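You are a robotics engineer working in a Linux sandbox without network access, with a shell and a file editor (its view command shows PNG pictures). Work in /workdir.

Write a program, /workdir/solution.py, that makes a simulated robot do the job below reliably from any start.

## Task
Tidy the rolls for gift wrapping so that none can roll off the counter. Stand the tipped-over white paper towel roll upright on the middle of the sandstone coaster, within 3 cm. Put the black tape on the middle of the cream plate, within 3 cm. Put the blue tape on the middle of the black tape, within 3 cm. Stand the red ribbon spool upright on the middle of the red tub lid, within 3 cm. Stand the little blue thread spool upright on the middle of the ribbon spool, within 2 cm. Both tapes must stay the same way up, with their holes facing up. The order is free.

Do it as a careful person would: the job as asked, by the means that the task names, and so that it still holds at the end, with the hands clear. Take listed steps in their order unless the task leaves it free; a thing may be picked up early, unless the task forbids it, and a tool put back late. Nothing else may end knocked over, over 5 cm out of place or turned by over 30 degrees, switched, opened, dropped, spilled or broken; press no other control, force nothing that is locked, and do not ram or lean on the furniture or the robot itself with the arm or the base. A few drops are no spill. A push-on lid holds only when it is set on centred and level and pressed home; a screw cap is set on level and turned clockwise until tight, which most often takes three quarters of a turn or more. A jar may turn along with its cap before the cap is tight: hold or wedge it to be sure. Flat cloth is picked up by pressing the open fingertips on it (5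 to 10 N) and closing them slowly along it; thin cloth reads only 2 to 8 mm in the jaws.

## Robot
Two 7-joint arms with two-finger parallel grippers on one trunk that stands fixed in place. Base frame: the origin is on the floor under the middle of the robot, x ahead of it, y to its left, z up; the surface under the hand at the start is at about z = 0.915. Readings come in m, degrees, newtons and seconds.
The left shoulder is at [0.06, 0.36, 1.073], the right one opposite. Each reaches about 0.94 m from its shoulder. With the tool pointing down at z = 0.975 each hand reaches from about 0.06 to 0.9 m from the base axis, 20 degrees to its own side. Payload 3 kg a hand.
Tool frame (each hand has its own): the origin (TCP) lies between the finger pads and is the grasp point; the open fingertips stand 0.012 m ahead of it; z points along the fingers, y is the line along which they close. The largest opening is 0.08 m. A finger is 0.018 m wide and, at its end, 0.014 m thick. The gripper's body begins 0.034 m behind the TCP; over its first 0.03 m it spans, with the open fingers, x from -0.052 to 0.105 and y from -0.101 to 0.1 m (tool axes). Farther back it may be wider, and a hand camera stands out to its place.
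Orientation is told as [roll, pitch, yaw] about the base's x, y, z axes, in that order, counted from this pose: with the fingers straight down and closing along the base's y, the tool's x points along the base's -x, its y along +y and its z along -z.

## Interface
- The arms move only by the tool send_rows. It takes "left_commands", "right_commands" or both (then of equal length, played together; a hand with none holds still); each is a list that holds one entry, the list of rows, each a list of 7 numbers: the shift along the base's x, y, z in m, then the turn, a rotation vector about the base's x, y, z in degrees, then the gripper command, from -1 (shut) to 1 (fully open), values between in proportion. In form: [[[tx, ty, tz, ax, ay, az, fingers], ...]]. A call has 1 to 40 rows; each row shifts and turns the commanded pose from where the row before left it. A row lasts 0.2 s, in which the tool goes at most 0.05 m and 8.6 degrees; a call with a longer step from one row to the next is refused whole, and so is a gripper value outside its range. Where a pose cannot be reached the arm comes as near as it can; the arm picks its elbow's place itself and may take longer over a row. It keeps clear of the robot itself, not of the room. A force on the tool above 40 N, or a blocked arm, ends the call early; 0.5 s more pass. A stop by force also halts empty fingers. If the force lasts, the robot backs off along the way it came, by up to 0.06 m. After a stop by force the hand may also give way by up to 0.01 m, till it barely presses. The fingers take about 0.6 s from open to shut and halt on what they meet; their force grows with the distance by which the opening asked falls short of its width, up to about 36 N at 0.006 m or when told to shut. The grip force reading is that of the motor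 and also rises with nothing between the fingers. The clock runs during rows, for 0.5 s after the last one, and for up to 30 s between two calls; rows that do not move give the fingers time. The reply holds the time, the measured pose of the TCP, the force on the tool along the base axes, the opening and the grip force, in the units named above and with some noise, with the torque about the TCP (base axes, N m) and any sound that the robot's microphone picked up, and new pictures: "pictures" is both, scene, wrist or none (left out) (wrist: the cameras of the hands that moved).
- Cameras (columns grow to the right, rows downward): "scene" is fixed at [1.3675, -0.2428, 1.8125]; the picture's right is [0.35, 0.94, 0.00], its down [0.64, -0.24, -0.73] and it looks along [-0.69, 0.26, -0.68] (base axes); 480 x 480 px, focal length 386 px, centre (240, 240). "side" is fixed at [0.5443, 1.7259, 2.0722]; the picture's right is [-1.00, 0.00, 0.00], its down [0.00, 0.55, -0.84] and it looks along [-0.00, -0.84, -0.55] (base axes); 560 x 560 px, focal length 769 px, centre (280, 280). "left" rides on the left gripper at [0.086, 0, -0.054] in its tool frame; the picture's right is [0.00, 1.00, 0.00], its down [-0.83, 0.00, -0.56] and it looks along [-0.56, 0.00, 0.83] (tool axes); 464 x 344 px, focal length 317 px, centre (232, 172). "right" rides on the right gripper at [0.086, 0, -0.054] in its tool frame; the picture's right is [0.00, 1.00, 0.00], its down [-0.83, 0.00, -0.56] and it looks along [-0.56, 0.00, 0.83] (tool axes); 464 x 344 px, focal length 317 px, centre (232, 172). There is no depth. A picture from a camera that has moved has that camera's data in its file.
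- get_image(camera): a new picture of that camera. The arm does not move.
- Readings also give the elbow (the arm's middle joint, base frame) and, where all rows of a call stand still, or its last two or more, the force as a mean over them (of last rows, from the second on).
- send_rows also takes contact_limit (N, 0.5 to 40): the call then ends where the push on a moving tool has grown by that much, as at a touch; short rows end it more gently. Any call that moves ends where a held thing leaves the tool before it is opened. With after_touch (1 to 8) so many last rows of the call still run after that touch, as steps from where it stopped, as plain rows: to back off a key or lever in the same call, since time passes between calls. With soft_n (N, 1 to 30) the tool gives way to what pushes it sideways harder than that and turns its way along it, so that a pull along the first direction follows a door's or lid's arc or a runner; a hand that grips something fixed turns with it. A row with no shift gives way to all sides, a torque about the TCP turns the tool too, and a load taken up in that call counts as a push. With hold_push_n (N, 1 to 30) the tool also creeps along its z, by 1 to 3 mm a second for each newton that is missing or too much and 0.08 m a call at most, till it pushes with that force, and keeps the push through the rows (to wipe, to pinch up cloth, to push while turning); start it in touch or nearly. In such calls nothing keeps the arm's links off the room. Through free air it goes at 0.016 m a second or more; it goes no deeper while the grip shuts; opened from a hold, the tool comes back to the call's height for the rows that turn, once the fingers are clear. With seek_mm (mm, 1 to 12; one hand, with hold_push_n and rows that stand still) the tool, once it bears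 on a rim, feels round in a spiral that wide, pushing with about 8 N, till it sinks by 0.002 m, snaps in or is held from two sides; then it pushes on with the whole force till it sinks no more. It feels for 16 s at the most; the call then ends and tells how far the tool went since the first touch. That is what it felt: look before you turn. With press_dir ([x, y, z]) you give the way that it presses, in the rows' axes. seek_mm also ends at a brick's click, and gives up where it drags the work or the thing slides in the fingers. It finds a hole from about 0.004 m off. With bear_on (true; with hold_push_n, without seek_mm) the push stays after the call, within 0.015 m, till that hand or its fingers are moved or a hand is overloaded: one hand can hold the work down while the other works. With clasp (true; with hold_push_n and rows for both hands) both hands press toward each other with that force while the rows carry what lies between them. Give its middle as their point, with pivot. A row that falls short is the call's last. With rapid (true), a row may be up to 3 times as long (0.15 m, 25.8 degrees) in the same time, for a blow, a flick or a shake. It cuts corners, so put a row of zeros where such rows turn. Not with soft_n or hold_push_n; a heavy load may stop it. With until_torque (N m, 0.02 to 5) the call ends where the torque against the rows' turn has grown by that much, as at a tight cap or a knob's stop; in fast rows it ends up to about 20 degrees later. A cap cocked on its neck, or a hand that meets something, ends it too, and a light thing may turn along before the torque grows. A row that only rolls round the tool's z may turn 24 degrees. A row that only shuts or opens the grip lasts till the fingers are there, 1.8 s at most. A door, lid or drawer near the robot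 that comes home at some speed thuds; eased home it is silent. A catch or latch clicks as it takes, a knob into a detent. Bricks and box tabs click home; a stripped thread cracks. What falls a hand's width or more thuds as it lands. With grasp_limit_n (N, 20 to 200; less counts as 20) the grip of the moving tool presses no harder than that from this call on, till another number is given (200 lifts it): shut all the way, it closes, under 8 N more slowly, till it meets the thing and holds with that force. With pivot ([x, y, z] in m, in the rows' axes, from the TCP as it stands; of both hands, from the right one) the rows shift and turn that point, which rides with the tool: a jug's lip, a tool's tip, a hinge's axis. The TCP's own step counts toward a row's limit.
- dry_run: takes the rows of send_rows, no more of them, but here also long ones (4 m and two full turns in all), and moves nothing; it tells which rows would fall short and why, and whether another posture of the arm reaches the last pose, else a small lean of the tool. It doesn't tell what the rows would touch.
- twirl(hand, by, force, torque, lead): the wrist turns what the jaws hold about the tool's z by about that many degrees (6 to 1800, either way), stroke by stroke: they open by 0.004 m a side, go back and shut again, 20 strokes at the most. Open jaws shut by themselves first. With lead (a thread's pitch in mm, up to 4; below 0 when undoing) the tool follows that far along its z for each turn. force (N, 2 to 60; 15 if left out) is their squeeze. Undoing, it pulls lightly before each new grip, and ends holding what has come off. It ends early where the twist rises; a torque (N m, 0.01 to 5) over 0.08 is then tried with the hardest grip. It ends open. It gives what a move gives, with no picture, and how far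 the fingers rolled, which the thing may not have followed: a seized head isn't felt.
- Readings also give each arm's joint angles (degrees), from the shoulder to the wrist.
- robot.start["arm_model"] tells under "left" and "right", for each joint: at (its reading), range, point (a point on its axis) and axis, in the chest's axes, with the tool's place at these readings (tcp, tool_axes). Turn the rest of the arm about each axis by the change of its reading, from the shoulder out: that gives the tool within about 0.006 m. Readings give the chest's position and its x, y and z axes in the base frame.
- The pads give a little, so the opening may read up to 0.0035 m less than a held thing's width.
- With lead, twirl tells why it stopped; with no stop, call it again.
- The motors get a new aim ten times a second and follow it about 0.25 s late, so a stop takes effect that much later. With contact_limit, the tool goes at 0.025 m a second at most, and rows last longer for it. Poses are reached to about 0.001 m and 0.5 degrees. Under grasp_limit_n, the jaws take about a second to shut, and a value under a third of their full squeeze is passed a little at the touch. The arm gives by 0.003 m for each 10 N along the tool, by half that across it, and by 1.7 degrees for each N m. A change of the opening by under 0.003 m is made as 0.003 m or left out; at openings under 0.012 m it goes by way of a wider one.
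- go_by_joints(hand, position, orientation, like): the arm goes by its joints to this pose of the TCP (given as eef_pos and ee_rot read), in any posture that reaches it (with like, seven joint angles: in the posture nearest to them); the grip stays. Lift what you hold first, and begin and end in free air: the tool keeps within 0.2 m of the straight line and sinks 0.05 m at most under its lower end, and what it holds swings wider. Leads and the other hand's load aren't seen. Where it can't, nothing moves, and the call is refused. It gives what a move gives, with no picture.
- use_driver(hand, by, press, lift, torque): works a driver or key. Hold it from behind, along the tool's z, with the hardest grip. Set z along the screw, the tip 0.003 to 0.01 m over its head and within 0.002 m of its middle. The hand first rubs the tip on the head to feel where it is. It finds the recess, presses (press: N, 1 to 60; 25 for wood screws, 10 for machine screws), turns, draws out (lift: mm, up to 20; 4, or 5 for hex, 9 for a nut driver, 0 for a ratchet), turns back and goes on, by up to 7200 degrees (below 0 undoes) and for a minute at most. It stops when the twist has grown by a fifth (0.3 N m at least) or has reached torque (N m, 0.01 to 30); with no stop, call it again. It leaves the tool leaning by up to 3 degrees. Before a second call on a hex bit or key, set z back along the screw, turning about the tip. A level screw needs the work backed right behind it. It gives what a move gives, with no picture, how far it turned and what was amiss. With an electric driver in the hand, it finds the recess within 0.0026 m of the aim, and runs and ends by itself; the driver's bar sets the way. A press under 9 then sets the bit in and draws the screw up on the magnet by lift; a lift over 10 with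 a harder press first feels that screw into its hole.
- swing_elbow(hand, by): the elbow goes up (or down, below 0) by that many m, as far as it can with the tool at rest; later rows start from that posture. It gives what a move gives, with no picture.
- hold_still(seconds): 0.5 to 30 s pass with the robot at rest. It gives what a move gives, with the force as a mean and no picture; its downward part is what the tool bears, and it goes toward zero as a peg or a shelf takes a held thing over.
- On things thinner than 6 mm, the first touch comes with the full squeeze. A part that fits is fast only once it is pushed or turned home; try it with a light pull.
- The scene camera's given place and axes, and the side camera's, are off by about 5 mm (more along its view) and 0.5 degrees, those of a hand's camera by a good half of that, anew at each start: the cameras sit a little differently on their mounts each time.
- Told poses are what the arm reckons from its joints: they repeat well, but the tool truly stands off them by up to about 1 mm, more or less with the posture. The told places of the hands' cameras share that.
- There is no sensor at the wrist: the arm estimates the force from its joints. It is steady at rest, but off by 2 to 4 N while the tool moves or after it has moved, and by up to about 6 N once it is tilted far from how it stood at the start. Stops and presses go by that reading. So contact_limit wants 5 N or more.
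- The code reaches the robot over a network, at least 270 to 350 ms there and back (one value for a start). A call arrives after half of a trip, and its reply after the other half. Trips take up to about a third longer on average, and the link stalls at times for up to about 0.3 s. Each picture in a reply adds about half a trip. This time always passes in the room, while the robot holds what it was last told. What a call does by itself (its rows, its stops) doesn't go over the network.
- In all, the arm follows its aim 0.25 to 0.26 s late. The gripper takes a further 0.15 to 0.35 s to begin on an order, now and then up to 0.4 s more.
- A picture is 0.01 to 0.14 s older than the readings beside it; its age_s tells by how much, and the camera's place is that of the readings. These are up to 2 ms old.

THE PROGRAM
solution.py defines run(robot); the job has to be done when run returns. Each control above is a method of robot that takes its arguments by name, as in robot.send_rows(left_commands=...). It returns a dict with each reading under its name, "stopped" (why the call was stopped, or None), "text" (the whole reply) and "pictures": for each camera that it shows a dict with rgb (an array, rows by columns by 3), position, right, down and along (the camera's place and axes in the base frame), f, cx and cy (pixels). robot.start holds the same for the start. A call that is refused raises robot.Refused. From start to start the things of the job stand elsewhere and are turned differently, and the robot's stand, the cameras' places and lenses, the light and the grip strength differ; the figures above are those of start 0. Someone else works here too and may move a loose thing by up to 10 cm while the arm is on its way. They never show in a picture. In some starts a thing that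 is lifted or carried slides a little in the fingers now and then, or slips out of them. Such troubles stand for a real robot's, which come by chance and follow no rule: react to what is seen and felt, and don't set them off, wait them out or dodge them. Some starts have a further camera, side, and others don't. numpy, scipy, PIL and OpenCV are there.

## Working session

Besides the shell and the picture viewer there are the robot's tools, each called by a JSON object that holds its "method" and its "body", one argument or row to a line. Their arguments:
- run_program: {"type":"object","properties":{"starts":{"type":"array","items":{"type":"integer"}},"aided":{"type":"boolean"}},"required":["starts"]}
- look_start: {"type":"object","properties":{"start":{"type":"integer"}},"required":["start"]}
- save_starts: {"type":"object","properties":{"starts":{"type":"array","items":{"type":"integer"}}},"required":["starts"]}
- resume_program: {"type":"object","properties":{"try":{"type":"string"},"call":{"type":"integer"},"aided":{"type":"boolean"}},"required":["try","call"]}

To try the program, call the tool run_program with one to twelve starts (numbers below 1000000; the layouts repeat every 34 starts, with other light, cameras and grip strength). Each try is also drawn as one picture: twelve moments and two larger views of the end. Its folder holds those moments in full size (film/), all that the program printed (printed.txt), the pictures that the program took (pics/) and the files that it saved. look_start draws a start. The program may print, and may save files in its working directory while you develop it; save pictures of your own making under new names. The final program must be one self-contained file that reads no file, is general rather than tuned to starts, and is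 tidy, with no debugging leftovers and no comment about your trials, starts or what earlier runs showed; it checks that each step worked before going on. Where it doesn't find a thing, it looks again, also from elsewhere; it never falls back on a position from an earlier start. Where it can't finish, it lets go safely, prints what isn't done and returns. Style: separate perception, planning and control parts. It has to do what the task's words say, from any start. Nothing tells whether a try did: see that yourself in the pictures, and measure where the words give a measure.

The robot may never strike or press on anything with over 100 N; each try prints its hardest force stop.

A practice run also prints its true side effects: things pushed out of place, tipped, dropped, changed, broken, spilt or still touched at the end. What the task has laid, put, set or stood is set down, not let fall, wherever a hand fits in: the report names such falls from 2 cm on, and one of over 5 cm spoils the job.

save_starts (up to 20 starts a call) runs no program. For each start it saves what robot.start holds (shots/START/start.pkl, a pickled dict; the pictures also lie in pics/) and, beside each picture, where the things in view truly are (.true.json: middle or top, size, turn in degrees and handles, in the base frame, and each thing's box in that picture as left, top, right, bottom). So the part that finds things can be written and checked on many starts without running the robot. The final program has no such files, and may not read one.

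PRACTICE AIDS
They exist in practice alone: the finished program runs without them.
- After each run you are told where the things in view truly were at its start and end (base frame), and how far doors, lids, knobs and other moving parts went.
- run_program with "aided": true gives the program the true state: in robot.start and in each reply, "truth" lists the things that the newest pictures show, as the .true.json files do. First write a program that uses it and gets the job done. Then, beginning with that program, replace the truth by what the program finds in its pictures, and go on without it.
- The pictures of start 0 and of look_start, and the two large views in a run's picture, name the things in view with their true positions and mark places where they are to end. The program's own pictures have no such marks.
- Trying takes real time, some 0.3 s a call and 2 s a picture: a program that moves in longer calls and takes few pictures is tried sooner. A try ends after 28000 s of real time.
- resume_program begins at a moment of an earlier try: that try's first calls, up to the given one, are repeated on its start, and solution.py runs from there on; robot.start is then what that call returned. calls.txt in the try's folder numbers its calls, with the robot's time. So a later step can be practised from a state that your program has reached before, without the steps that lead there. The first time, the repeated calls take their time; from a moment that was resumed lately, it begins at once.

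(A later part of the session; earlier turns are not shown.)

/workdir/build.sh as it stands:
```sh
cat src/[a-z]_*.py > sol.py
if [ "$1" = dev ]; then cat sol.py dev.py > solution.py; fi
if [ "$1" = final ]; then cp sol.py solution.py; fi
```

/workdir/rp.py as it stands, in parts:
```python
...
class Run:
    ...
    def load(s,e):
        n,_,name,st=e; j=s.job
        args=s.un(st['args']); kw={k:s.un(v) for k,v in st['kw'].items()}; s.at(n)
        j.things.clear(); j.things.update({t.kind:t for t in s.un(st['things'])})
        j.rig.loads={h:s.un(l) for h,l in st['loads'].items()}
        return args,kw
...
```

{"method": "resume_program", "body": {
  "try": "041_start1",
  "call": 98,
  "aided": true
}}

```text
start 1: the program ran to its end; ended at 221 s after 13 calls; force stops 0; side effects: none; picture: runs/042_start1/film.png
truly, at the start (base frame, m): paper towel roll middle [0.769, -0.378, 0.951], turned 76.0 degrees; sandstone coaster middle [0.721, -0.218, 0.918], turned 13.0 degrees; duct tape middle [0.329, -0.251, 0.939], turned -66.0 degrees; side plate middle [0.321, 0.122, 0.924], turned 169.0 degrees; masking tape middle [0.576, 0.259, 0.927], turned 111.0 degrees; ribbon spool middle [0.367, 0.309, 0.935], turned -163.0 degrees; food tub lid middle [0.713, 0.584, 1.013], turned 64.0 degrees; thread spool middle [0.474, 0.35, 0.931], turned -18.0 degrees; gift box lid middle [0.592, 0.059, 1.174], turned -72.0 degrees; pink gift box middle [0.592, 0.059, 1.118], turned -72.0 degrees; gift box lid middle [0.588, 0.055, 1.038], turned -81.0 degrees; balloons pack middle [0.77, 0.27, 1.024], turned -100.0 degrees; treat bags pack middle [0.805, -0.02, 1.02], turned -76.0 degrees; cake candles pack middle [0.756, 0.01, 1.008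], turned -84.0 degrees; pink gift box middle [0.588, 0.055, 0.981], turned -81.0 degrees; ribbed tumbler middle [0.55, -0.388, 0.989], turned -14.0 degrees
truly, at the end (base frame, m): paper towel roll middle [0.769, -0.378, 0.951], turned 76.0 degrees; sandstone coaster middle [0.721, -0.218, 0.918], turned 13.0 degrees; duct tape middle [0.329, -0.251, 0.939], turned -66.0 degrees; side plate middle [0.321, 0.122, 0.924], turned 169.0 degrees; masking tape middle [0.576, 0.259, 0.927], turned 111.0 degrees; ribbon spool middle [0.715, 0.584, 1.038], turned -90.0 degrees; food tub lid middle [0.713, 0.584, 1.013], turned 64.0 degrees; thread spool middle [0.713, 0.586, 1.074], turned -22.0 degrees; gift box lid middle [0.592, 0.059, 1.174], turned -72.0 degrees; food tub middle [0.713, 0.584, 0.961], turned 64.0 degrees; pink gift box middle [0.592, 0.059, 1.118], turned -72.0 degrees; gift box lid middle [0.588, 0.055, 1.038], turned -81.0 degrees; balloons pack middle [0.77, 0.27, 1.024], turned -100.0 degrees; pink gift box middle [0.588, 0.055, 0.981], turned -81.0 degrees; party napkins pack middle [0.85, 0.245, 1.049], turned -82.0 degrees; streamers pack middle [0.807, 0.141, 1.036], turned -90.0 degrees
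start [0.7144, 0.5835, 1.0814] [1.1, 0.2, 1.6] 0.024 [([0.713, 0.585, 1.074], 1)]
loose [0.7144, 0.5834, 1.0814] [1.1, 0.0, 1.1] 0.0278 [([0.713, 0.586, 1.074], 0)]
down [0.7151, 0.5842, 1.0761] [1.2, 0.0, 1.5] 0.0278 [([0.713, 0.586, 1.074], 0)]
open [0.7151, 0.5841, 1.0761] [1.2, -0.1, 1.6] 0.0589 [([0.713, 0.586, 1.074], 0)]
back [0.7148, 0.5836, 1.0902] [-0.9, 0.6, 0.7] 0.0589 [([0.713, 0.586, 1.074], 0)]
back [0.7147, 0.5833, 1.1351] [0.1, -0.9, 0.5] 0.0589 [([0.713, 0.586, 1.074], 0)]
back [0.7149, 0.5829, 1.1952] [-0.3, -0.7, -0.3] 0.0589 [([0.713, 0.586, 1.074], 0)]
```

```bash
cd /workdir && sh build.sh final && awk 'length>110' solution.py; python -c "import ast;ast.parse(open('solution.py').read())" && cp solution.py final_043.py && diff final_038.py solution.py
```

```text
351a352
>         'pale': ramp(light, 0.65, 0.9) * ramp(cool, 0.08, 0.16) * ramp(cool, 0.7, 0.5),
441a443,444
>             if self.kind.wound and abs(self.axes[0, 2]) < 0.5:    # a lying spool's ends are in the shade
>                 colours = tuple('pale' if name == 'white' else name for name in colours)
529c532
<     ring = kind.radius * (0.5 if kind.wound else 0.85)
---
>     ring, colours = kind.radius * (0.5 if kind.wound else 0.85), kind.colours
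534c537,538
<         inner = [axis * kind.height * along for along in (-0.4, -0.15, 0.15, 0.4)]
---
>         length, colours = kind.height * (0.4 if kind.wound else 1), colours[-1:]
>         inner = [axis * length * along for along in (-0.4, -0.15, 0.15, 0.4)]
540c544
<             fit, shows = sample(shot, kind.colours, points)
---
>             fit, shows = sample(shot, colours, points)
784c788
<             for base in bases:
---
>             for base in solid if kind.wound else bases:
1797a1802,1805
>         if load.kind.wound and rig.pose(hand).p[2] > down.p[2] + 0.002:
>             # A spool that has slid down hangs on the pads by its end, and could stay on one of them.
>             rig.set_jaws(hand, rig.opening(hand) + 0.004)
>             rig.feel(hand, down, 6)
```

{"method": "run_program", "body": {
  "starts": [264,265,266,267,268,269,270,271,272,273,274,275]
}}

```text
start 264: the program ran to its end; ended at 471 s after 235 calls; force stops 0; side effects: none; picture: runs/043_start264/film.png
truly, at the start (base frame, m): paper towel roll middle [0.869, -0.378, 0.951], turned 76.0 degrees; sandstone coaster middle [0.56, -0.096, 0.918], turned -111.0 degrees; duct tape middle [0.402, -0.199, 0.939], turned 55.0 degrees; side plate middle [0.436, 0.109, 0.924], turned -9.0 degrees; masking tape middle [0.534, 0.383, 0.927], turned 150.0 degrees; ribbon spool middle [0.385, 0.411, 0.935], turned -135.0 degrees; food tub lid middle [0.771, 0.578, 1.013], turned -42.0 degrees; thread spool middle [0.384, 0.545, 0.931], turned -77.0 degrees; gift box lid middle [0.692, 0.059, 1.174], turned -72.0 degrees; pink gift box middle [0.692, 0.059, 1.118], turned -72.0 degrees; gift box lid middle [0.688, 0.055, 1.038], turned -81.0 degrees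; pink gift box middle [0.688, 0.055, 0.981], turned -81.0 degrees; cake candles pack middle [0.856, 0.01, 1.008], turned -84.0 degrees; treat bags pack middle [0.905, -0.02, 1.02], turned -76.0 degrees; ribbed tumbler middle [0.65, -0.388, 0.989], turned -14.0 degrees; streamers pack middle [0.907, 0.141, 1.036], turned -90.0 degrees
truly, at the end (base frame, m): paper towel roll middle [0.555, -0.091, 1.062], turned 3.0 degrees; sandstone coaster middle [0.56, -0.096, 0.918], turned -111.0 degrees; duct tape middle [0.436, 0.108, 0.945], turned 128.0 degrees; side plate middle [0.436, 0.109, 0.924], turned -9.0 degrees; masking tape middle [0.439, 0.107, 0.982], turned 125.0 degrees; ribbon spool middle [0.771, 0.578, 1.038], turned -180.0 degrees; food tub lid middle [0.771, 0.578, 1.013], turned -42.0 degrees; thread spool middle [0.771, 0.578, 1.074], turned -152.0 degrees; ribbed tumbler middle [0.405, -0.685, 1.001], turned -47.0 degrees
Done: the black tape upright on the middle of the plate
Done: the blue tape upright on the middle of the black tape
Done: the ribbon spool upright on the middle of the tub lid
Done: the thread spool upright on the middle of the ribbon spool
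Done: the paper towel roll upright on the middle of the coaster

start 265: the program ran to its end; ended at 497 s after 235 calls; force stops 0; side effects: none; picture: runs/043_start265/film.png
truly, at the start (base frame, m): paper towel roll middle [0.819, -0.378, 0.951], turned 76.0 degrees; sandstone coaster middle [0.631, -0.096, 0.918], turned 116.0 degrees; duct tape middle [0.439, -0.141, 0.939], turned -63.0 degrees; side plate middle [0.458, 0.1, 0.924], turned -178.0 degrees; masking tape middle [0.584, 0.384, 0.927], turned -139.0 degrees; ribbon spool middle [0.341, 0.407, 0.935], turned -42.0 degrees; food tub lid middle [0.792, 0.535, 1.013], turned -158.0 degrees; thread spool middle [0.341, 0.542, 0.931], turned -154.0 degrees; gift box lid middle [0.642, 0.059, 1.174], turned -72.0 degrees; pink gift box middle [0.642, 0.059, 1.118], turned -72.0 degrees; gift box lid middle [0.638, 0.055, 1.038], turned -81.0 degrees; pink gift box middle [0.638, 0.055, 0.981], turned -81.0 degrees; cake candles pack middle [0.806, 0.01, 1.008], turned -84.0 degrees; treat bags pack middle [0.855, -0.02, 1.02], turned -76.0 degrees; streamers pack middle [0.857, 0.14, 1.036], turned -90.0 degrees; paper straws pack middle [0.92, -0.005, 1.041], turned -94.0 degrees
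truly, at the end (base frame, m): paper towel roll middle [0.635, -0.098, 1.062], turned 122.0 degrees; sandstone coaster middle [0.631, -0.096, 0.918], turned 116.0 degrees; duct tape middle [0.458, 0.101, 0.946], turned -17.0 degrees; side plate middle [0.458, 0.1, 0.924], turned -178.0 degrees; masking tape middle [0.458, 0.101, 0.982], turned -171.0 degrees; ribbon spool middle [0.794, 0.534, 1.038], turned -132.0 degrees; food tub lid middle [0.792, 0.535, 1.013], turned -158.0 degrees; thread spool middle [0.794, 0.535, 1.074], turned 117.0 degrees; ribbed tumbler middle [0.355, -0.685, 1.001], turned -47.0 degrees; ribbed tumbler middle [0.6, -0.388, 0.989], turned -14.0 degrees
truly, parts that move: outlet test button slides from 0 (shut) to 2 (open) mm: -0 at the start, -0 to -0 on the way, -0 at the end; outlet reset button slides from 0 (shut) to 4 (open) mm: 0 at the start, 0 to 0 on the way, 0 at the end
Done: the black tape upright on the middle of the plate
Done: the blue tape upright on the middle of the black tape
Done: the ribbon spool upright on the middle of the tub lid
Done: the thread spool upright on the middle of the ribbon spool
Done: the paper towel roll upright on the middle of the coaster

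start 266: the program ran to its end; ended at 426 s after 215 calls; force stops 0; side effects: none; picture: runs/043_start266/film.png
truly, at the start (base frame, m): paper towel roll middle [0.819, -0.428, 0.951], turned 76.0 degrees; sandstone coaster middle [0.598, -0.16, 0.918], turned -12.0 degrees; duct tape middle [0.433, -0.257, 0.939], turned -125.0 degrees; side plate middle [0.419, 0.106, 0.924], turned -98.0 degrees; masking tape middle [0.639, 0.213, 0.927], turned -83.0 degrees; ribbon spool middle [0.337, 0.311, 0.935], turned 129.0 degrees; food tub lid middle [0.78, 0.537, 1.013], turned 141.0 degrees; thread spool middle [0.436, 0.428, 0.931], turned 166.0 degrees; gift box lid middle [0.642, 0.009, 1.174], turned -72.0 degrees; pink gift box middle [0.642, 0.009, 1.118], turned -72.0 degrees; gift box lid middle [0.638, 0.005, 1.038], turned -81.0 degrees; pink gift box middle [0.638, 0.005, 0.981], turned -81.0 degrees; cake candles pack middle [0.806, -0.04, 1.008], turned -84.0 degrees; treat bags pack middle [0.855, -0.07, 1.02], turned -76.0 degrees; ribbed tumbler middle [0.6, -0.438, 0.989], turned -14.0 degrees; streamers pack middle [0.857, 0.091, 1.036], turned -90.0 degrees
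truly, at the end (base frame, m): paper towel roll middle [0.596, -0.162, 1.062], turned 63.0 degrees; sandstone coaster middle [0.598, -0.16, 0.918], turned -12.0 degrees; duct tape middle [0.419, 0.105, 0.945], turned -65.0 degrees; side plate middle [0.419, 0.106, 0.924], turned -98.0 degrees; masking tape middle [0.42, 0.104, 0.982], turned -96.0 degrees; ribbon spool middle [0.781, 0.538, 1.038], turned 69.0 degrees; food tub lid middle [0.78, 0.537, 1.013], turned 141.0 degrees; thread spool middle [0.781, 0.54, 1.074], turned 125.0 degrees; ribbed tumbler middle [0.355, -0.735, 1.001], turned -47.0 degrees; ribbed tumbler middle [0.6, -0.438, 0.989], turned -14.0 degrees
truly, parts that move: end cabinet drawer slides from 0 (shut) to 420 (open) mm: 0 at the start, 0 to 0 on the way, 0 at the end
222 s: the thread spool is not where it was
Done: the black tape upright on the middle of the plate
Done: the blue tape upright on the middle of the black tape
Done: the ribbon spool upright on the middle of the tub lid
Done: the thread spool upright on the middle of the ribbon spool
Done: the paper towel roll upright on the middle of the coaster

start 267: the program ran to its end; ended at 663 s after 321 calls; force stops 0; side effects: none; picture: runs/043_start267/film.png
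truly, at the start (base frame, m): paper towel roll middle [0.869, -0.428, 0.951], turned 76.0 degrees; sandstone coaster middle [0.47, -0.415, 0.918], turned -27.0 degrees; duct tape middle [0.643, -0.236, 0.939], turned 39.0 degrees; side plate middle [0.48, 0.08, 0.924], turned -90.0 degrees; masking tape middle [0.592, 0.295, 0.927], turned -48.0 degrees; ribbon spool middle [0.406, 0.288, 0.935], turned -40.0 degrees; food tub lid middle [0.809, 0.451, 1.013], turned -134.0 degrees; thread spool middle [0.415, 0.47, 0.931], turned -161.0 degrees; gift box lid middle [0.692, 0.009, 1.174], turned -72.0 degrees; pink gift box middle [0.692, 0.009, 1.118], turned -72.0 degrees; ribbed tumbler middle [0.65, -0.438, 0.989], turned -14.0 degrees; gift box lid middle [0.688, 0.005, 1.038], turned -81.0 degrees; pink gift box middle [0.688, 0.005, 0.981], turned -81.0 degrees; cake candles pack middle [0.856, -0.04, 1.008], turned -84.0 degrees; treat bags pack middle [0.905, -0.07, 1.02], turned -76.0 degrees; balloons pack middle [0.87, 0.22, 1.024], turned -100.0 degrees
truly, at the end (base frame, m): paper towel roll middle [0.469, -0.412, 1.062], turned -42.0 degrees; sandstone coaster middle [0.47, -0.415, 0.918], turned -27.0 degrees; duct tape middle [0.479, 0.078, 0.946], turned 80.0 degrees; side plate middle [0.48, 0.08, 0.924], turned -90.0 degrees; masking tape middle [0.479, 0.079, 0.982], turned -83.0 degrees; ribbon spool middle [0.811, 0.45, 1.038], turned -86.0 degrees; food tub lid middle [0.809, 0.451, 1.013], turned -134.0 degrees; thread spool middle [0.81, 0.45, 1.074], turned 122.0 degrees; ribbed tumbler middle [0.405, -0.735, 1.001], turned -47.0 degrees
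71 s: the black tape slipped
163 s: the blue tape is not where it was
Done: the black tape upright on the middle of the plate
Done: the blue tape upright on the middle of the black tape
Done: the ribbon spool upright on the middle of the tub lid
Done: the thread spool upright on the middle of the ribbon spool
Done: the paper towel roll upright on the middle of the coaster

start 268: the program ran to its end; ended at 457 s after 216 calls; force stops 0; side effects: none; picture: runs/043_start268/film.png
truly, at the start (base frame, m): paper towel roll middle [0.869, -0.428, 0.951], turned 76.0 degrees; sandstone coaster middle [0.493, -0.378, 0.918], turned 179.0 degrees; duct tape middle [0.577, -0.184, 0.939], turned 34.0 degrees; side plate middle [0.449, 0.074, 0.924], turned 160.0 degrees; masking tape middle [0.552, 0.317, 0.927], turned 174.0 degrees; ribbon spool middle [0.382, 0.502, 0.935], turned 83.0 degrees; food tub lid middle [0.838, 0.46, 1.013], turned 57.0 degrees; thread spool middle [0.548, 0.425, 0.931], turned -58.0 degrees; gift box lid middle [0.692, 0.009, 1.174], turned -72.0 degrees; pink gift box middle [0.692, 0.009, 1.118], turned -72.0 degrees; gift box lid middle [0.688, 0.005, 1.038], turned -81.0 degrees; pink gift box middle [0.688, 0.005, 0.981], turned -81.0 degrees; cake candles pack middle [0.856, -0.04, 1.008], turned -84.0 degrees; ribbed tumbler middle [0.65, -0.438, 0.989], turned -14.0 degrees; treat bags pack middle [0.905, -0.07, 1.02], turned -76.0 degrees; streamers pack middle [0.907, 0.09, 1.036], turned -90.0 degrees
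truly, at the end (base frame, m): paper towel roll middle [0.496, -0.378, 1.062], turned -56.0 degrees; sandstone coaster middle [0.493, -0.378, 0.918], turned 179.0 degrees; duct tape middle [0.449, 0.073, 0.945], turned 95.0 degrees; side plate middle [0.449, 0.074, 0.924], turned 160.0 degrees; masking tape middle [0.45, 0.074, 0.982], turned 159.0 degrees; ribbon spool middle [0.84, 0.459, 1.038], turned 143.0 degrees; food tub lid middle [0.838, 0.46, 1.013], turned 57.0 degrees; thread spool middle [0.839, 0.46, 1.074], turned -42.0 degrees; ribbed tumbler middle [0.405, -0.735, 1.001], turned -47.0 degrees
62 s: the black tape is not where it was
Done: the black tape upright on the middle of the plate
Done: the blue tape upright on the middle of the black tape
Done: the ribbon spool upright on the middle of the tub lid
Done: the thread spool upright on the middle of the ribbon spool
Done: the paper towel roll upright on the middle of the coaster

start 269: the program ran to its end; ended at 442 s after 222 calls; force stops 0; side effects: none; picture: runs/043_start269/film.png
truly, at the start (base frame, m): paper towel roll middle [0.819, -0.428, 0.951], turned 76.0 degrees; sandstone coaster middle [0.624, -0.19, 0.918], turned 154.0 degrees; duct tape middle [0.39, -0.291, 0.939], turned -124.0 degrees; side plate middle [0.375, 0.03, 0.924], turned -2.0 degrees; masking tape middle [0.625, 0.19, 0.927], turned -54.0 degrees; ribbon spool middle [0.433, 0.393, 0.935], turned -47.0 degrees; food tub lid middle [0.821, 0.477, 1.013], turned -148.0 degrees; thread spool middle [0.319, 0.535, 0.931], turned -15.0 degrees; gift box lid middle [0.642, 0.009, 1.174], turned -72.0 degrees; pink gift box middle [0.642, 0.009, 1.118], turned -72.0 degrees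; gift box lid middle [0.638, 0.005, 1.038], turned -81.0 degrees; pink gift box middle [0.638, 0.005, 0.981], turned -81.0 degrees; ribbed tumbler middle [0.6, -0.438, 0.989], turned -14.0 degrees; balloons pack middle [0.82, 0.22, 1.024], turned -100.0 degrees; cake candles pack middle [0.806, -0.04, 1.008], turned -84.0 degrees; treat bags pack middle [0.855, -0.07, 1.02], turned -76.0 degrees
truly, at the end (base frame, m): paper towel roll middle [0.621, -0.192, 1.062], turned 48.0 degrees; sandstone coaster middle [0.624, -0.19, 0.918], turned 154.0 degrees; duct tape middle [0.375, 0.028, 0.946], turned -135.0 degrees; side plate middle [0.375, 0.03, 0.924], turned -2.0 degrees; masking tape middle [0.375, 0.027, 0.982], turned -38.0 degrees; ribbon spool middle [0.824, 0.476, 1.038], turned -107.0 degrees; food tub lid middle [0.821, 0.477, 1.013], turned -148.0 degrees; thread spool middle [0.825, 0.477, 1.074], turned -151.0 degrees; ribbed tumbler middle [0.355, -0.735, 1.001], turned -47.0 degrees; ribbed tumbler middle [0.6, -0.438, 0.989], turned -14.0 degrees
122 s: the blue tape slipped
Done: the black tape upright on the middle of the plate
Done: the blue tape upright on the middle of the black tape
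Done: the ribbon spool upright on the middle of the tub lid
Done: the thread spool upright on the middle of the ribbon spool
Done: the paper towel roll upright on the middle of the coaster

start 270: the program ran to its end; ended at 398 s after 206 calls; force stops 1, the hardest at 40 N; side effects: none; picture: runs/043_start270/film.png
truly, at the start (base frame, m): paper towel roll middle [0.769, -0.428, 0.951], turned 76.0 degrees; sandstone coaster middle [0.6, -0.254, 0.918], turned 81.0 degrees; duct tape middle [0.418, -0.246, 0.939], turned 71.0 degrees; side plate middle [0.311, 0.135, 0.924], turned 90.0 degrees; masking tape middle [0.485, 0.447, 0.927], turned 177.0 degrees; ribbon spool middle [0.354, 0.488, 0.935], turned 78.0 degrees; food tub lid middle [0.733, 0.462, 1.013], turned -130.0 degrees; thread spool middle [0.311, 0.313, 0.931], turned -103.0 degrees; gift box lid middle [0.592, 0.009, 1.174], turned -72.0 degrees; pink gift box middle [0.592, 0.009, 1.118], turned -72.0 degrees; gift box lid middle [0.588, 0.005, 1.038], turned -81.0 degrees; food tub middle [0.733, 0.462, 0.961], turned -130.0 degrees; pink gift box middle [0.588, 0.005, 0.981], turned -81.0 degrees; balloons pack middle [0.77, 0.22, 1.024], turned -100.0 degrees; cake candles pack middle [0.756, -0.04, 1.008], turned -84.0 degrees; treat bags pack middle [0.805, -0.07, 1.02], turned -76.0 degrees
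truly, at the end (base frame, m): paper towel roll middle [0.599, -0.254, 1.062], turned 2.0 degrees; sandstone coaster middle [0.6, -0.254, 0.918], turned 81.0 degrees; duct tape middle [0.31, 0.135, 0.946], turned 165.0 degrees; side plate middle [0.311, 0.135, 0.924], turned 90.0 degrees; masking tape middle [0.311, 0.136, 0.982], turned 147.0 degrees; ribbon spool middle [0.732, 0.461, 1.038], turned 18.0 degrees; food tub lid middle [0.733, 0.462, 1.013], turned -130.0 degrees; thread spool middle [0.733, 0.462, 1.074], turned 1.0 degrees; ribbed tumbler middle [0.55, -0.438, 0.989], turned -14.0 degrees; ribbed tumbler middle [0.305, -0.735, 1.001], turned -47.0 degrees
truly, parts that move: outlet reset button slides from 0 (shut) to 4 (open) mm: 0 at the start, 0 to 0 on the way, 0 at the end
Done: the black tape upright on the middle of the plate
Done: the blue tape upright on the middle of the black tape
Done: the ribbon spool upright on the middle of the tub lid
Done: the thread spool upright on the middle of the ribbon spool
Done: the paper towel roll upright on the middle of the coaster

start 271: the program ran to its end; ended at 582 s after 288 calls; force stops 0; side effects: none; picture: runs/043_start271/film.png
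truly, at the start (base frame, m): paper towel roll middle [0.769, -0.428, 0.951], turned 76.0 degrees; sandstone coaster middle [0.419, -0.463, 0.918], turned -92.0 degrees; duct tape middle [0.291, -0.259, 0.939], turned 173.0 degrees; side plate middle [0.322, 0.17, 0.924], turned -78.0 degrees; masking tape middle [0.516, 0.343, 0.927], turned 106.0 degrees; ribbon spool middle [0.384, 0.372, 0.935], turned 106.0 degrees; food tub lid middle [0.701, 0.451, 1.013], turned -81.0 degrees; thread spool middle [0.344, 0.446, 0.931], turned 1.0 degrees; gift box lid middle [0.592, 0.009, 1.174], turned -72.0 degrees; pink gift box middle [0.592, 0.009, 1.118], turned -72.0 degrees; gift box lid middle [0.588, 0.005, 1.038], turned -81.0 degrees; food tub middle [0.701, 0.451, 0.961], turned -81.0 degrees; pink gift box middle [0.588, 0.005, 0.981], turned -81.0 degrees; balloons pack middle [0.77, 0.22, 1.024], turned -100.0 degrees; cake candles pack middle [0.756, -0.04, 1.008], turned -84.0 degrees; treat bags pack middle [0.805, -0.07, 1.02], turned -76.0 degrees
truly, at the end (base frame, m): paper towel roll middle [0.418, -0.463, 1.062], turned -57.0 degrees; sandstone coaster middle [0.419, -0.463, 0.918], turned -92.0 degrees; duct tape middle [0.323, 0.169, 0.945], turned -35.0 degrees; side plate middle [0.322, 0.17, 0.924], turned -78.0 degrees; masking tape middle [0.322, 0.172, 0.982], turned 42.0 degrees; ribbon spool middle [0.704, 0.451, 1.038], turned 72.0 degrees; food tub lid middle [0.701, 0.451, 1.013], turned -81.0 degrees; thread spool middle [0.704, 0.452, 1.074], turned 11.0 degrees; ribbed tumbler middle [0.55, -0.438, 0.989], turned -14.0 degrees; ribbed tumbler middle [0.305, -0.735, 1.001], turned -47.0 degrees
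truly, parts that move: outlet reset button slides from 0 (shut) to 4 (open) mm: 0 at the start, 0 to 0 on the way, 0 at the end; end cabinet drawer slides from 0 (shut) to 420 (open) mm: 0 at the start, 0 to 0 on the way, 0 at the end
226 s: the thread spool is not where it was
261 s: the thread spool slipped
298 s: the thread spool slipped
Done: the black tape upright on the middle of the plate
Done: the blue tape upright on the middle of the black tape
Done: the ribbon spool upright on the middle of the tub lid
Done: the thread spool upright on the middle of the ribbon spool
Done: the paper towel roll upright on the middle of the coaster

start 272: the program ran to its end; ended at 441 s after 215 calls; force stops 0; side effects: none; picture: runs/043_start272/film.png
truly, at the start (base frame, m): paper towel roll middle [0.819, -0.378, 0.951], turned 76.0 degrees; sandstone coaster middle [0.552, -0.095, 0.918], turned -82.0 degrees; duct tape middle [0.361, -0.105, 0.939], turned 157.0 degrees; side plate middle [0.389, 0.087, 0.924], turned 3.0 degrees; masking tape middle [0.542, 0.344, 0.927], turned 27.0 degrees; ribbon spool middle [0.376, 0.29, 0.935], turned -176.0 degrees; food tub lid middle [0.816, 0.546, 1.013], turned -117.0 degrees; thread spool middle [0.618, 0.486, 0.931], turned 126.0 degrees; gift box lid middle [0.642, 0.059, 1.174], turned -72.0 degrees; pink gift box middle [0.642, 0.059, 1.118], turned -72.0 degrees; gift box lid middle [0.638, 0.055, 1.038], turned -81.0 degrees; pink gift box middle [0.638, 0.055, 0.981], turned -81.0 degrees; cake candles pack middle [0.806, 0.01, 1.008], turned -84.0 degrees; treat bags pack middle [0.855, -0.02, 1.02], turned -76.0 degrees; ribbed tumbler middle [0.6, -0.388, 0.989], turned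 -14.0 degrees; paper straws pack middle [0.92, -0.005, 1.041], turned -94.0 degrees
truly, at the end (base frame, m): paper towel roll middle [0.552, -0.093, 1.062], turned 78.0 degrees; sandstone coaster middle [0.552, -0.095, 0.918], turned -82.0 degrees; duct tape middle [0.389, 0.085, 0.946], turned -143.0 degrees; side plate middle [0.389, 0.087, 0.924], turned 3.0 degrees; masking tape middle [0.389, 0.085, 0.982], turned -1.0 degrees; ribbon spool middle [0.816, 0.547, 1.038], turned -41.0 degrees; food tub lid middle [0.816, 0.546, 1.013], turned -117.0 degrees; thread spool middle [0.816, 0.547, 1.074], turned 123.0 degrees; ribbed tumbler middle [0.355, -0.685, 1.001], turned -47.0 degrees; ribbed tumbler middle [0.6, -0.388, 0.989], turned -14.0 degrees
truly, parts that move: outlet test button slides from 0 (shut) to 2 (open) mm: -0 at the start, -0 to -0 on the way, -0 at the end; outlet reset button slides from 0 (shut) to 4 (open) mm: 0 at the start, 0 to 0 on the way, 0 at the end; end cabinet drawer slides from 0 (shut) to 420 (open) mm: 0 at the start, 0 to 0 on the way, 0 at the end
234 s: the thread spool is not where it was
Done: the black tape upright on the middle of the plate
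Done: the blue tape upright on the middle of the black tape
Done: the ribbon spool upright on the middle of the tub lid
Done: the thread spool upright on the middle of the ribbon spool
Done: the paper towel roll upright on the middle of the coaster

start 273: the program ran to its end; ended at 526 s after 249 calls; force stops 0; side effects: none; picture: runs/043_start273/film.png
truly, at the start (base frame, m): paper towel roll middle [0.769, -0.378, 0.951], turned 76.0 degrees; sandstone coaster middle [0.721, -0.218, 0.918], turned 13.0 degrees; duct tape middle [0.329, -0.251, 0.939], turned -66.0 degrees; side plate middle [0.321, 0.122, 0.924], turned 169.0 degrees; masking tape middle [0.576, 0.259, 0.927], turned 111.0 degrees; ribbon spool middle [0.367, 0.309, 0.935], turned -163.0 degrees; food tub lid middle [0.713, 0.584, 1.013], turned 64.0 degrees; thread spool middle [0.474, 0.35, 0.931], turned -18.0 degrees; gift box lid middle [0.592, 0.059, 1.174], turned -72.0 degrees; pink gift box middle [0.592, 0.059, 1.118], turned -72.0 degrees; gift box lid middle [0.588, 0.055, 1.038], turned -81.0 degrees; cake candles pack middle [0.756, 0.01, 1.008], turned -84.0 degrees; treat bags pack middle [0.805, -0.02, 1.02], turned -76.0 degrees; pink gift box middle [0.588, 0.055, 0.981], turned -81.0 degrees; paper straws pack middle [0.87, -0.005, 1.041], turned -94.0 degrees; streamers pack middle [0.807, 0.141, 1.036], turned -90.0 degrees
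truly, at the end (base frame, m): paper towel roll middle [0.717, -0.217, 1.062], turned -40.0 degrees; sandstone coaster middle [0.721, -0.218, 0.918], turned 13.0 degrees; duct tape middle [0.323, 0.121, 0.946], turned -3.0 degrees; side plate middle [0.321, 0.122, 0.924], turned 169.0 degrees; masking tape middle [0.324, 0.121, 0.982], turned 53.0 degrees; ribbon spool middle [0.714, 0.584, 1.038], turned 167.0 degrees; food tub lid middle [0.713, 0.584, 1.013], turned 64.0 degrees; thread spool middle [0.714, 0.584, 1.074], turned -4.0 degrees; ribbed tumbler middle [0.305, -0.685, 1.001], turned -47.0 degrees; ribbed tumbler middle [0.55, -0.388, 0.989], turned -14.0 degrees
truly, parts that move: outlet reset button slides from 0 (shut) to 4 (open) mm: 0 at the start, 0 to 0 on the way, 0 at the end
70 s: the black tape is not where it was
Done: the black tape upright on the middle of the plate
Done: the blue tape upright on the middle of the black tape
Done: the ribbon spool upright on the middle of the tub lid
Done: the thread spool upright on the middle of the ribbon spool
Done: the paper towel roll upright on the middle of the coaster

start 274: the program ran to its end; ended at 407 s after 203 calls; force stops 0; side effects: none; picture: runs/043_start274/film.png
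truly, at the start (base frame, m): paper towel roll middle [0.819, -0.428, 0.951], turned 76.0 degrees; sandstone coaster middle [0.627, -0.259, 0.918], turned -42.0 degrees; duct tape middle [0.395, -0.214, 0.939], turned 66.0 degrees; side plate middle [0.433, 0.064, 0.924], turned -85.0 degrees; masking tape middle [0.604, 0.367, 0.927], turned -47.0 degrees; ribbon spool middle [0.422, 0.285, 0.935], turned 51.0 degrees; food tub lid middle [0.848, 0.442, 1.013], turned 88.0 degrees; thread spool middle [0.341, 0.536, 0.931], turned 30.0 degrees; gift box lid middle [0.642, 0.009, 1.174], turned -72.0 degrees; pink gift box middle [0.642, 0.009, 1.118], turned -72.0 degrees; gift box lid middle [0.638, 0.005, 1.038], turned -81.0 degrees; pink gift box middle [0.638, 0.005, 0.981], turned -81.0 degrees; balloons pack middle [0.82, 0.22, 1.024], turned -100.0 degrees; cake candles pack middle [0.806, -0.04, 1.008], turned -84.0 degrees
truly, at the end (base frame, m): paper towel roll middle [0.627, -0.259, 1.062], turned 3.0 degrees; sandstone coaster middle [0.627, -0.259, 0.918], turned -42.0 degrees; duct tape middle [0.434, 0.064, 0.945], turned 129.0 degrees; side plate middle [0.433, 0.064, 0.924], turned -85.0 degrees; masking tape middle [0.435, 0.064, 0.982], turned -107.0 degrees; ribbon spool middle [0.847, 0.441, 1.038], turned 140.0 degrees; food tub lid middle [0.848, 0.442, 1.013], turned 88.0 degrees; thread spool middle [0.847, 0.442, 1.074], turned 165.0 degrees; ribbed tumbler middle [0.355, -0.735, 1.001], turned -47.0 degrees; ribbed tumbler middle [0.6, -0.438, 0.989], turned -14.0 degrees
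Done: the black tape upright on the middle of the plate
Done: the blue tape upright on the middle of the black tape
Done: the ribbon spool upright on the middle of the tub lid
Done: the thread spool upright on the middle of the ribbon spool
Done: the paper towel roll upright on the middle of the coaster

start 275: the program ran to its end; ended at 428 s after 215 calls; force stops 0; side effects: none; picture: runs/043_start275/film.png
truly, at the start (base frame, m): paper towel roll middle [0.919, -0.428, 0.951], turned 76.0 degrees; sandstone coaster middle [0.724, -0.242, 0.918], turned 3.0 degrees; duct tape middle [0.539, -0.339, 0.939], turned 128.0 degrees; side plate middle [0.5, 0.067, 0.924], turned 91.0 degrees; masking tape middle [0.661, 0.25, 0.927], turned 179.0 degrees; ribbon spool middle [0.589, 0.524, 0.935], turned 69.0 degrees; food tub lid middle [0.902, 0.519, 1.013], turned 112.0 degrees; thread spool middle [0.502, 0.456, 0.931], turned -28.0 degrees; gift box lid middle [0.742, 0.009, 1.174], turned -72.0 degrees; pink gift box middle [0.742, 0.009, 1.118], turned -72.0 degrees; gift box lid middle [0.738, 0.005, 1.038], turned -81.0 degrees; pink gift box middle [0.738, 0.005, 0.981], turned -81.0 degrees; cake candles pack middle [0.906, -0.04, 1.008], turned -84.0 degrees
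truly, at the end (base frame, m): paper towel roll middle [0.723, -0.244, 1.062], turned 14.0 degrees; sandstone coaster middle [0.724, -0.242, 0.918], turned 3.0 degrees; duct tape middle [0.5, 0.068, 0.945], turned -171.0 degrees; side plate middle [0.5, 0.067, 0.924], turned 91.0 degrees; masking tape middle [0.5, 0.068, 0.982], turned 148.0 degrees; ribbon spool middle [0.902, 0.52, 1.038], turned -66.0 degrees; food tub lid middle [0.902, 0.519, 1.013], turned 112.0 degrees; thread spool middle [0.903, 0.519, 1.074], turned -133.0 degrees; ribbed tumbler middle [0.455, -0.735, 1.001], turned -47.0 degrees
truly, parts that move: end cabinet drawer slides from 0 (shut) to 420 (open) mm: 0 at the start, 0 to 0 on the way, 0 at the end
112 s: the blue tape is not where it was
Done: the black tape upright on the middle of the plate
Done: the blue tape upright on the middle of the black tape
Done: the ribbon spool upright on the middle of the tub lid
Done: the thread spool upright on the middle of the ribbon spool
Done: the paper towel roll upright on the middle of the coaster
```

```bash
cd /workdir && grep -n -i -E "stop|force" runs/043_start270/calls.txt runs/043_start270/printed.txt | head; paste <(cut -d' ' -f2,4 runs/043_start270/calls.txt) <(cut -d' ' -f2,4 runs/043_start274/calls.txt) | awk '{print NR,$0}' | sed -n '140,206p' | tr '\n' ';'; echo; ls runs/043_start270/pics | grep png | tail -42 | tr '\n' ' '; ls runs/043_start270/film
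```

```text
140 262.9 send_rows	260.9 send_rows;141 264.5 send_rows	262.3 send_rows;142 265.6 send_rows	262.6 get_image;143 267.2 send_rows	263.1 get_image;144 268.7 send_rows	268.3 send_rows;145 269.1 get_image	269.4 swing_elbow;146 269.6 get_image	274.0 send_rows;147 275.6 send_rows	275.1 swing_elbow;148 276.8 swing_elbow	310.7 send_rows;149 281.4 send_rows	311.0 get_image;150 282.5 swing_elbow	311.5 get_image;151 301.7 send_rows	311.9 get_image;152 302.1 get_image	314.9 send_rows;153 302.6 get_image	315.2 get_image;154 303.1 get_image	315.6 get_image;155 306.9 send_rows	316.1 get_image;156 307.2 get_image	317.7 send_rows;157 307.8 get_image	321.1 send_rows;158 308.4 get_image	323.0 send_rows;159 310.0 send_rows	324.6 send_rows;160 313.4 send_rows	337.1 send_rows;161 315.8 send_rows	342.3 send_rows;162 317.4 send_rows	348.7 send_rows;163 330.4 send_rows	349.0 get_image;164 331.5 send_rows	349.4 get_image;165 337.6 send_rows	349.9 get_image;166 337.9 get_image	350.3 get_image;167 338.4 get_image	352.4 send_rows;168 339.0 get_image	352.7 get_image;169 339.5 get_image	353.2 get_image;170 341.6 send_rows	353.6 get_image;171 341.9 get_image	354.1 get_image;172 342.4 get_image	356.9 send_rows;173 342.9 get_image	357.2 get_image;174 343.4 get_image	357.7 get_image;175 346.3 send_rows	358.1 get_image;176 346.7 get_image	358.6 get_image;177 347.3 get_image	361.0 send_rows;178 347.8 get_image	362.6 send_rows;179 348.3 get_image	363.6 send_rows;180 350.7 send_rows	365.2 send_rows;181 352.2 send_rows	366.7 send_rows;182 353.3 send_rows	367.0 get_image;183 354.9 send_rows	367.4 get_image;184 356.3 send_rows	374.0 send_rows;185 356.7 get_image	375.1 swing_elbow;186 357.2 get_image	381.2 send_rows;187 363.5 send_rows	382.4 swing_elbow;188 364.7 swing_elbow	385.4 send_rows;189 371.1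 send_rows	385.7 get_image;190 372.2 swing_elbow	386.2 get_image;191 374.9 send_rows	386.6 get_image;192 375.3 get_image	392.1 send_rows;193 375.8 get_image	392.4 get_image;194 376.4 get_image	392.9 get_image;195 380.7 send_rows	393.3 get_image;196 381.1 get_image	396.8 send_rows;197 381.7 get_image	397.1 get_image;198 382.2 get_image	397.6 get_image;199 386.1 send_rows	398.1 get_image;200 386.4 get_image	400.9 send_rows;201 386.9 get_image	402.1 swing_elbow;202 387.5 get_image	406.2 send_rows;203 392.5 send_rows	407.3 swing_elbow;204 393.8 swing_elbow	;205 396.3 send_rows	;206 397.5 swing_elbow	;
132_right.png 139_left.png 142_left.png 150_left.png 151_right.png 152_scene.png 153_side.png 155_left.png 156_right.png 157_scene.png 158_side.png 167_left.png 168_right.png 176_right.png 177_scene.png 178_side.png 180_right.png 181_scene.png 182_side.png 191_left.png 192_right.png 193_scene.png 194_side.png 196_left.png 197_right.png 198_scene.png 199_side.png 201_left.png 202_right.png 203_scene.png 204_side.png 210_left.png 211_right.png 218_left.png 219_scene.png 220_side.png 222_left.png 223_scene.png 224_side.png 226_right.png 227_scene.png 228_side.png 00_0s.png
01_29s.png
02_65s.png
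03_89s.png
04_117s.png
05_146s.png
06_185s.png
07_223s.png
08_270s.png
09_330s.png
10_371s.png
11_398s.png
```

View /workdir/runs/043_start270/film.png

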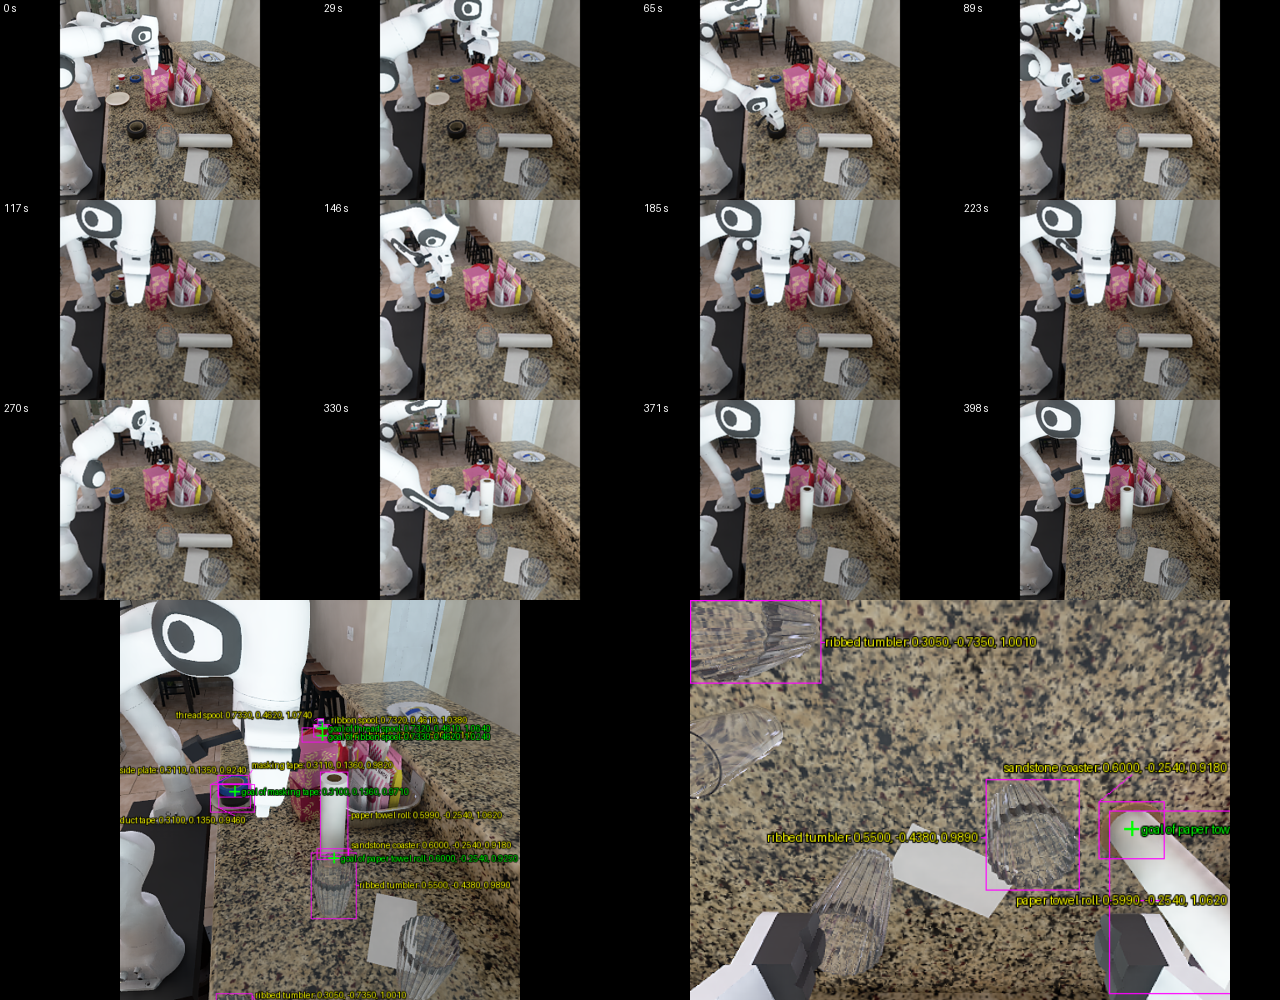

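```bash
cd /workdir && paste <(cut -d' ' -f2,4 runs/043_start270/calls.txt) <(cut -d' ' -f2,4 runs/043_start274/calls.txt) | sed 's/send_rows/S/g; s/get_image/g/g; s/swing_elbow/E/g' | awk '{print NR,$0}' | sed -n '1,145p' | tr '\n' ';' | tr '\t' '|'; echo; ls runs/043_start270/pics | grep png | head -24 | tr '\n' ' '; echo;  ls runs/043_start274/pics | grep png | head -24 | tr '\n' ' '; python - <<'E'
import json,glob
for d in ('043_start270','043_start274'):
    print(); print(d,[(f.split('/')[-1][:-5],json.load(open(f))['position']) for f in sorted(glob.glob(f'runs/{d}/pics/0[0-3]*.json')) if 'true' not in f and ('left' in f or 'right' in f)][:16])
E
```

```text
1 1.7 S|1.1 S;2 3.8 S|2.7 S;3 4.2 g|3.0 g;4 4.7 g|3.4 g;5 7.9 S|6.5 S;6 8.2 g|6.8 g;7 8.8 g|7.3 g;8 11.8 S|10.5 S;9 12.2 g|10.8 g;10 12.7 g|11.3 g;11 16.1 S|14.6 S;12 16.5 g|14.9 g;13 17.0 g|15.4 g;14 19.6 S|18.1 S;15 19.9 g|18.5 g;16 20.5 g|18.9 g;17 23.5 S|22.0 S;18 23.9 g|22.3 g;19 24.4 g|22.7 g;20 28.0 S|26.1 S;21 28.4 g|26.4 g;22 28.9 g|26.8 g;23 32.4 S|29.8 S;24 33.5 E|30.9 E;25 34.7 E|32.0 E;26 35.0 g|32.3 g;27 35.6 g|32.8 g;28 58.0 S|55.7 S;29 58.3 g|56.0 g;30 60.1 S|58.0 S;31 60.5 g|58.3 g;32 61.7 S|59.5 S;33 64.6 S|62.3 S;34 66.5 S|64.4 S;35 68.3 S|66.0 S;36 75.1 S|71.5 S;37 78.0 S|76.3 S;38 78.3 g|76.6 g;39 78.8 g|77.0 g;40 79.3 g|77.5 g;41 79.9 g|77.9 g;42 82.7 S|80.7 S;43 83.0 g|81.0 g;44 83.5 g|81.5 g;45 84.0 g|81.9 g;46 84.5 g|82.4 g;47 86.9 S|84.7 S;48 89.2 S|86.3 S;49 90.2 S|87.3 S;50 91.8 S|88.9 S;51 93.5 S|90.3 S;52 93.8 g|90.6 g;53 94.4 g|91.1 g;54 97.3 S|95.8 S;55 98.4 E|97.0 E;56 103.8 S|102.3 S;57 105.0 E|103.4 E;58 108.9 S|107.6 S;59 109.2 g|107.9 g;60 111.0 S|109.7 S;61 111.4 g|110.0 g;62 112.6 S|111.1 S;63 115.5 S|114.0 S;64 117.2 S|116.0 S;65 119.0 S|117.5 S;66 128.0 S|125.7 S;67 132.3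 S|129.1 S;68 132.6 g|129.4 g;69 133.2 g|129.8 g;70 133.7 g|130.3 g;71 134.3 g|130.8 g;72 137.0 S|133.4 S;73 137.3 g|133.7 g;74 137.8 g|134.2 g;75 138.4 g|134.6 g;76 138.9 g|135.1 g;77 141.3 S|137.6 S;78 143.5 S|139.0 S;79 144.6 S|140.0 S;80 146.2 S|141.6 S;81 147.7 S|143.0 S;82 148.0 g|143.3 g;83 148.6 g|143.8 g;84 152.9 S|147.2 S;85 154.0 E|148.4 E;86 157.4 S|152.3 S;87 158.5 E|153.4 E;88 163.3 S|160.3 S;89 163.7 g|160.6 g;90 165.6 S|162.3 S;91 165.9 g|162.7 g;92 167.1 S|163.8 S;93 170.0 S|166.7 S;94 172.2 S|168.7 S;95 173.9 S|170.3 S;96 184.7 S|182.8 S;97 189.5 S|188.2 S;98 189.8 g|188.4 g;99 190.4 g|188.9 g;100 190.9 g|189.3 g;101 191.4 g|189.8 g;102 194.2 S|192.7 S;103 194.5 g|193.0 g;104 195.0 g|193.5 g;105 195.6 g|193.9 g;106 196.1 g|194.4 g;107 198.8 S|196.9 S;108 200.0 S|198.3 S;109 201.1 S|199.3 S;110 202.8 S|200.9 S;111 204.4 S|202.3 S;112 204.7 g|202.6 g;113 205.3 g|203.1 g;114 210.3 S|208.6 S;115 211.4 E|209.8 E;116 214.7 S|213.0 S;117 216.1 E|214.4 E;118 220.9 S|219.1 S;119 221.2 g|219.4 g;120 223.1 S|221.2 S;121 223.4 g|221.5 g;122 224.7 S|222.7 S;123 227.5 S|225.5 S;124 229.1 S|227.6 S;125 230.9 S|229.2 S;126 244.3 S|243.6 S;127 249.8 S|248.3 S;128 250.1 g|248.6 g;129 250.6 g|249.1 g;130 251.2 g|249.5 g;131 251.7 g|250.0 g;132 254.4 S|252.8 S;133 254.8 g|253.1 g;134 255.3 g|253.5 g;135 255.9 g|254.0 g;136 256.4 g|254.4 g;137 258.7 S|256.9 S;138 260.0 S|258.3 S;139 261.6 S|259.3 S;140 262.9 S|260.9 S;141 264.5 S|262.3 S;142 265.6 S|262.6 g;143 267.2 S|263.1 g;144 268.7 S|268.3 S;145 269.1 g|269.4 E;
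000_left.png 000_right.png 000_scene.png 000_side.png 003_left.png 004_right.png 007_left.png 008_right.png 010_left.png 011_right.png 014_left.png 015_right.png 017_left.png 018_right.png 021_left.png 022_right.png 024_left.png 025_right.png 031_scene.png 032_side.png 035_right.png 037_right.png 046_left.png 047_right.png 
000_left.png 000_right.png 000_scene.png 000_side.png 003_left.png 004_right.png 007_left.png 008_right.png 010_left.png 011_right.png 014_left.png 015_right.png 017_left.png 018_right.png 021_left.png 022_right.png 024_left.png 025_right.png 030_scene.png 031_side.png 034_right.png 036_right.png 045_left.png 047_right.png 
043_start270 [('000_left', [0.4772, 0.374, 1.2253]), ('000_right', [0.461, -0.0828, 1.3006]), ('003_left', [0.3791, 0.2199, 1.4804]), ('004_right', [0.3791, -0.2191, 1.4803]), ('007_left', [0.3676, 0.5813, 1.4803]), ('008_right', [0.3694, -0.5789, 1.4809]), ('010_left', [0.5497, 0.7023, 1.4345]), ('011_right', [0.5515, -0.7025, 1.4346]), ('014_left', [0.7983, 0.5991, 1.4359]), ('015_right', [0.7999, -0.5987, 1.4349]), ('017_left', [0.8241, 0.286, 1.4466]), ('018_right', [0.8241, -0.2847, 1.4466]), ('021_left', [0.6257, 0.49, 1.4284]), ('022_right', [0.6274, -0.4916, 1.4277]), ('024_left', [0.4909, 0.2596, 1.4222]), ('025_right', [0.4901, -0.261, 1.4226])]

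043_start274 [('000_left', [0.4125, 0.2986, 1.3325]), ('000_right', [0.3932, -0.0723, 1.3271]), ('003_left', [0.3783, 0.2213, 1.4798]), ('004_right', [0.3786, -0.2192, 1.481]), ('007_left', [0.3677, 0.5801, 1.4816]), ('008_right', [0.369, -0.5793, 1.481]), ('010_left', [0.5494, 0.7026, 1.4352]), ('011_right', [0.5504, -0.7018, 1.4346]), ('014_left', [0.7985, 0.6001, 1.4361]), ('015_right', [0.798, -0.5981, 1.4358]), ('017_left', [0.8246, 0.2852, 1.4461]), ('018_right', [0.8246, -0.2842, 1.4446]), ('021_left', [0.6256, 0.4905, 1.429]), ('022_right', [0.6261, -0.4904, 1.4296]), ('024_left', [0.49, 0.2601, 1.422]), ('025_right', [0.4904, -0.2592, 1.4216])]
```

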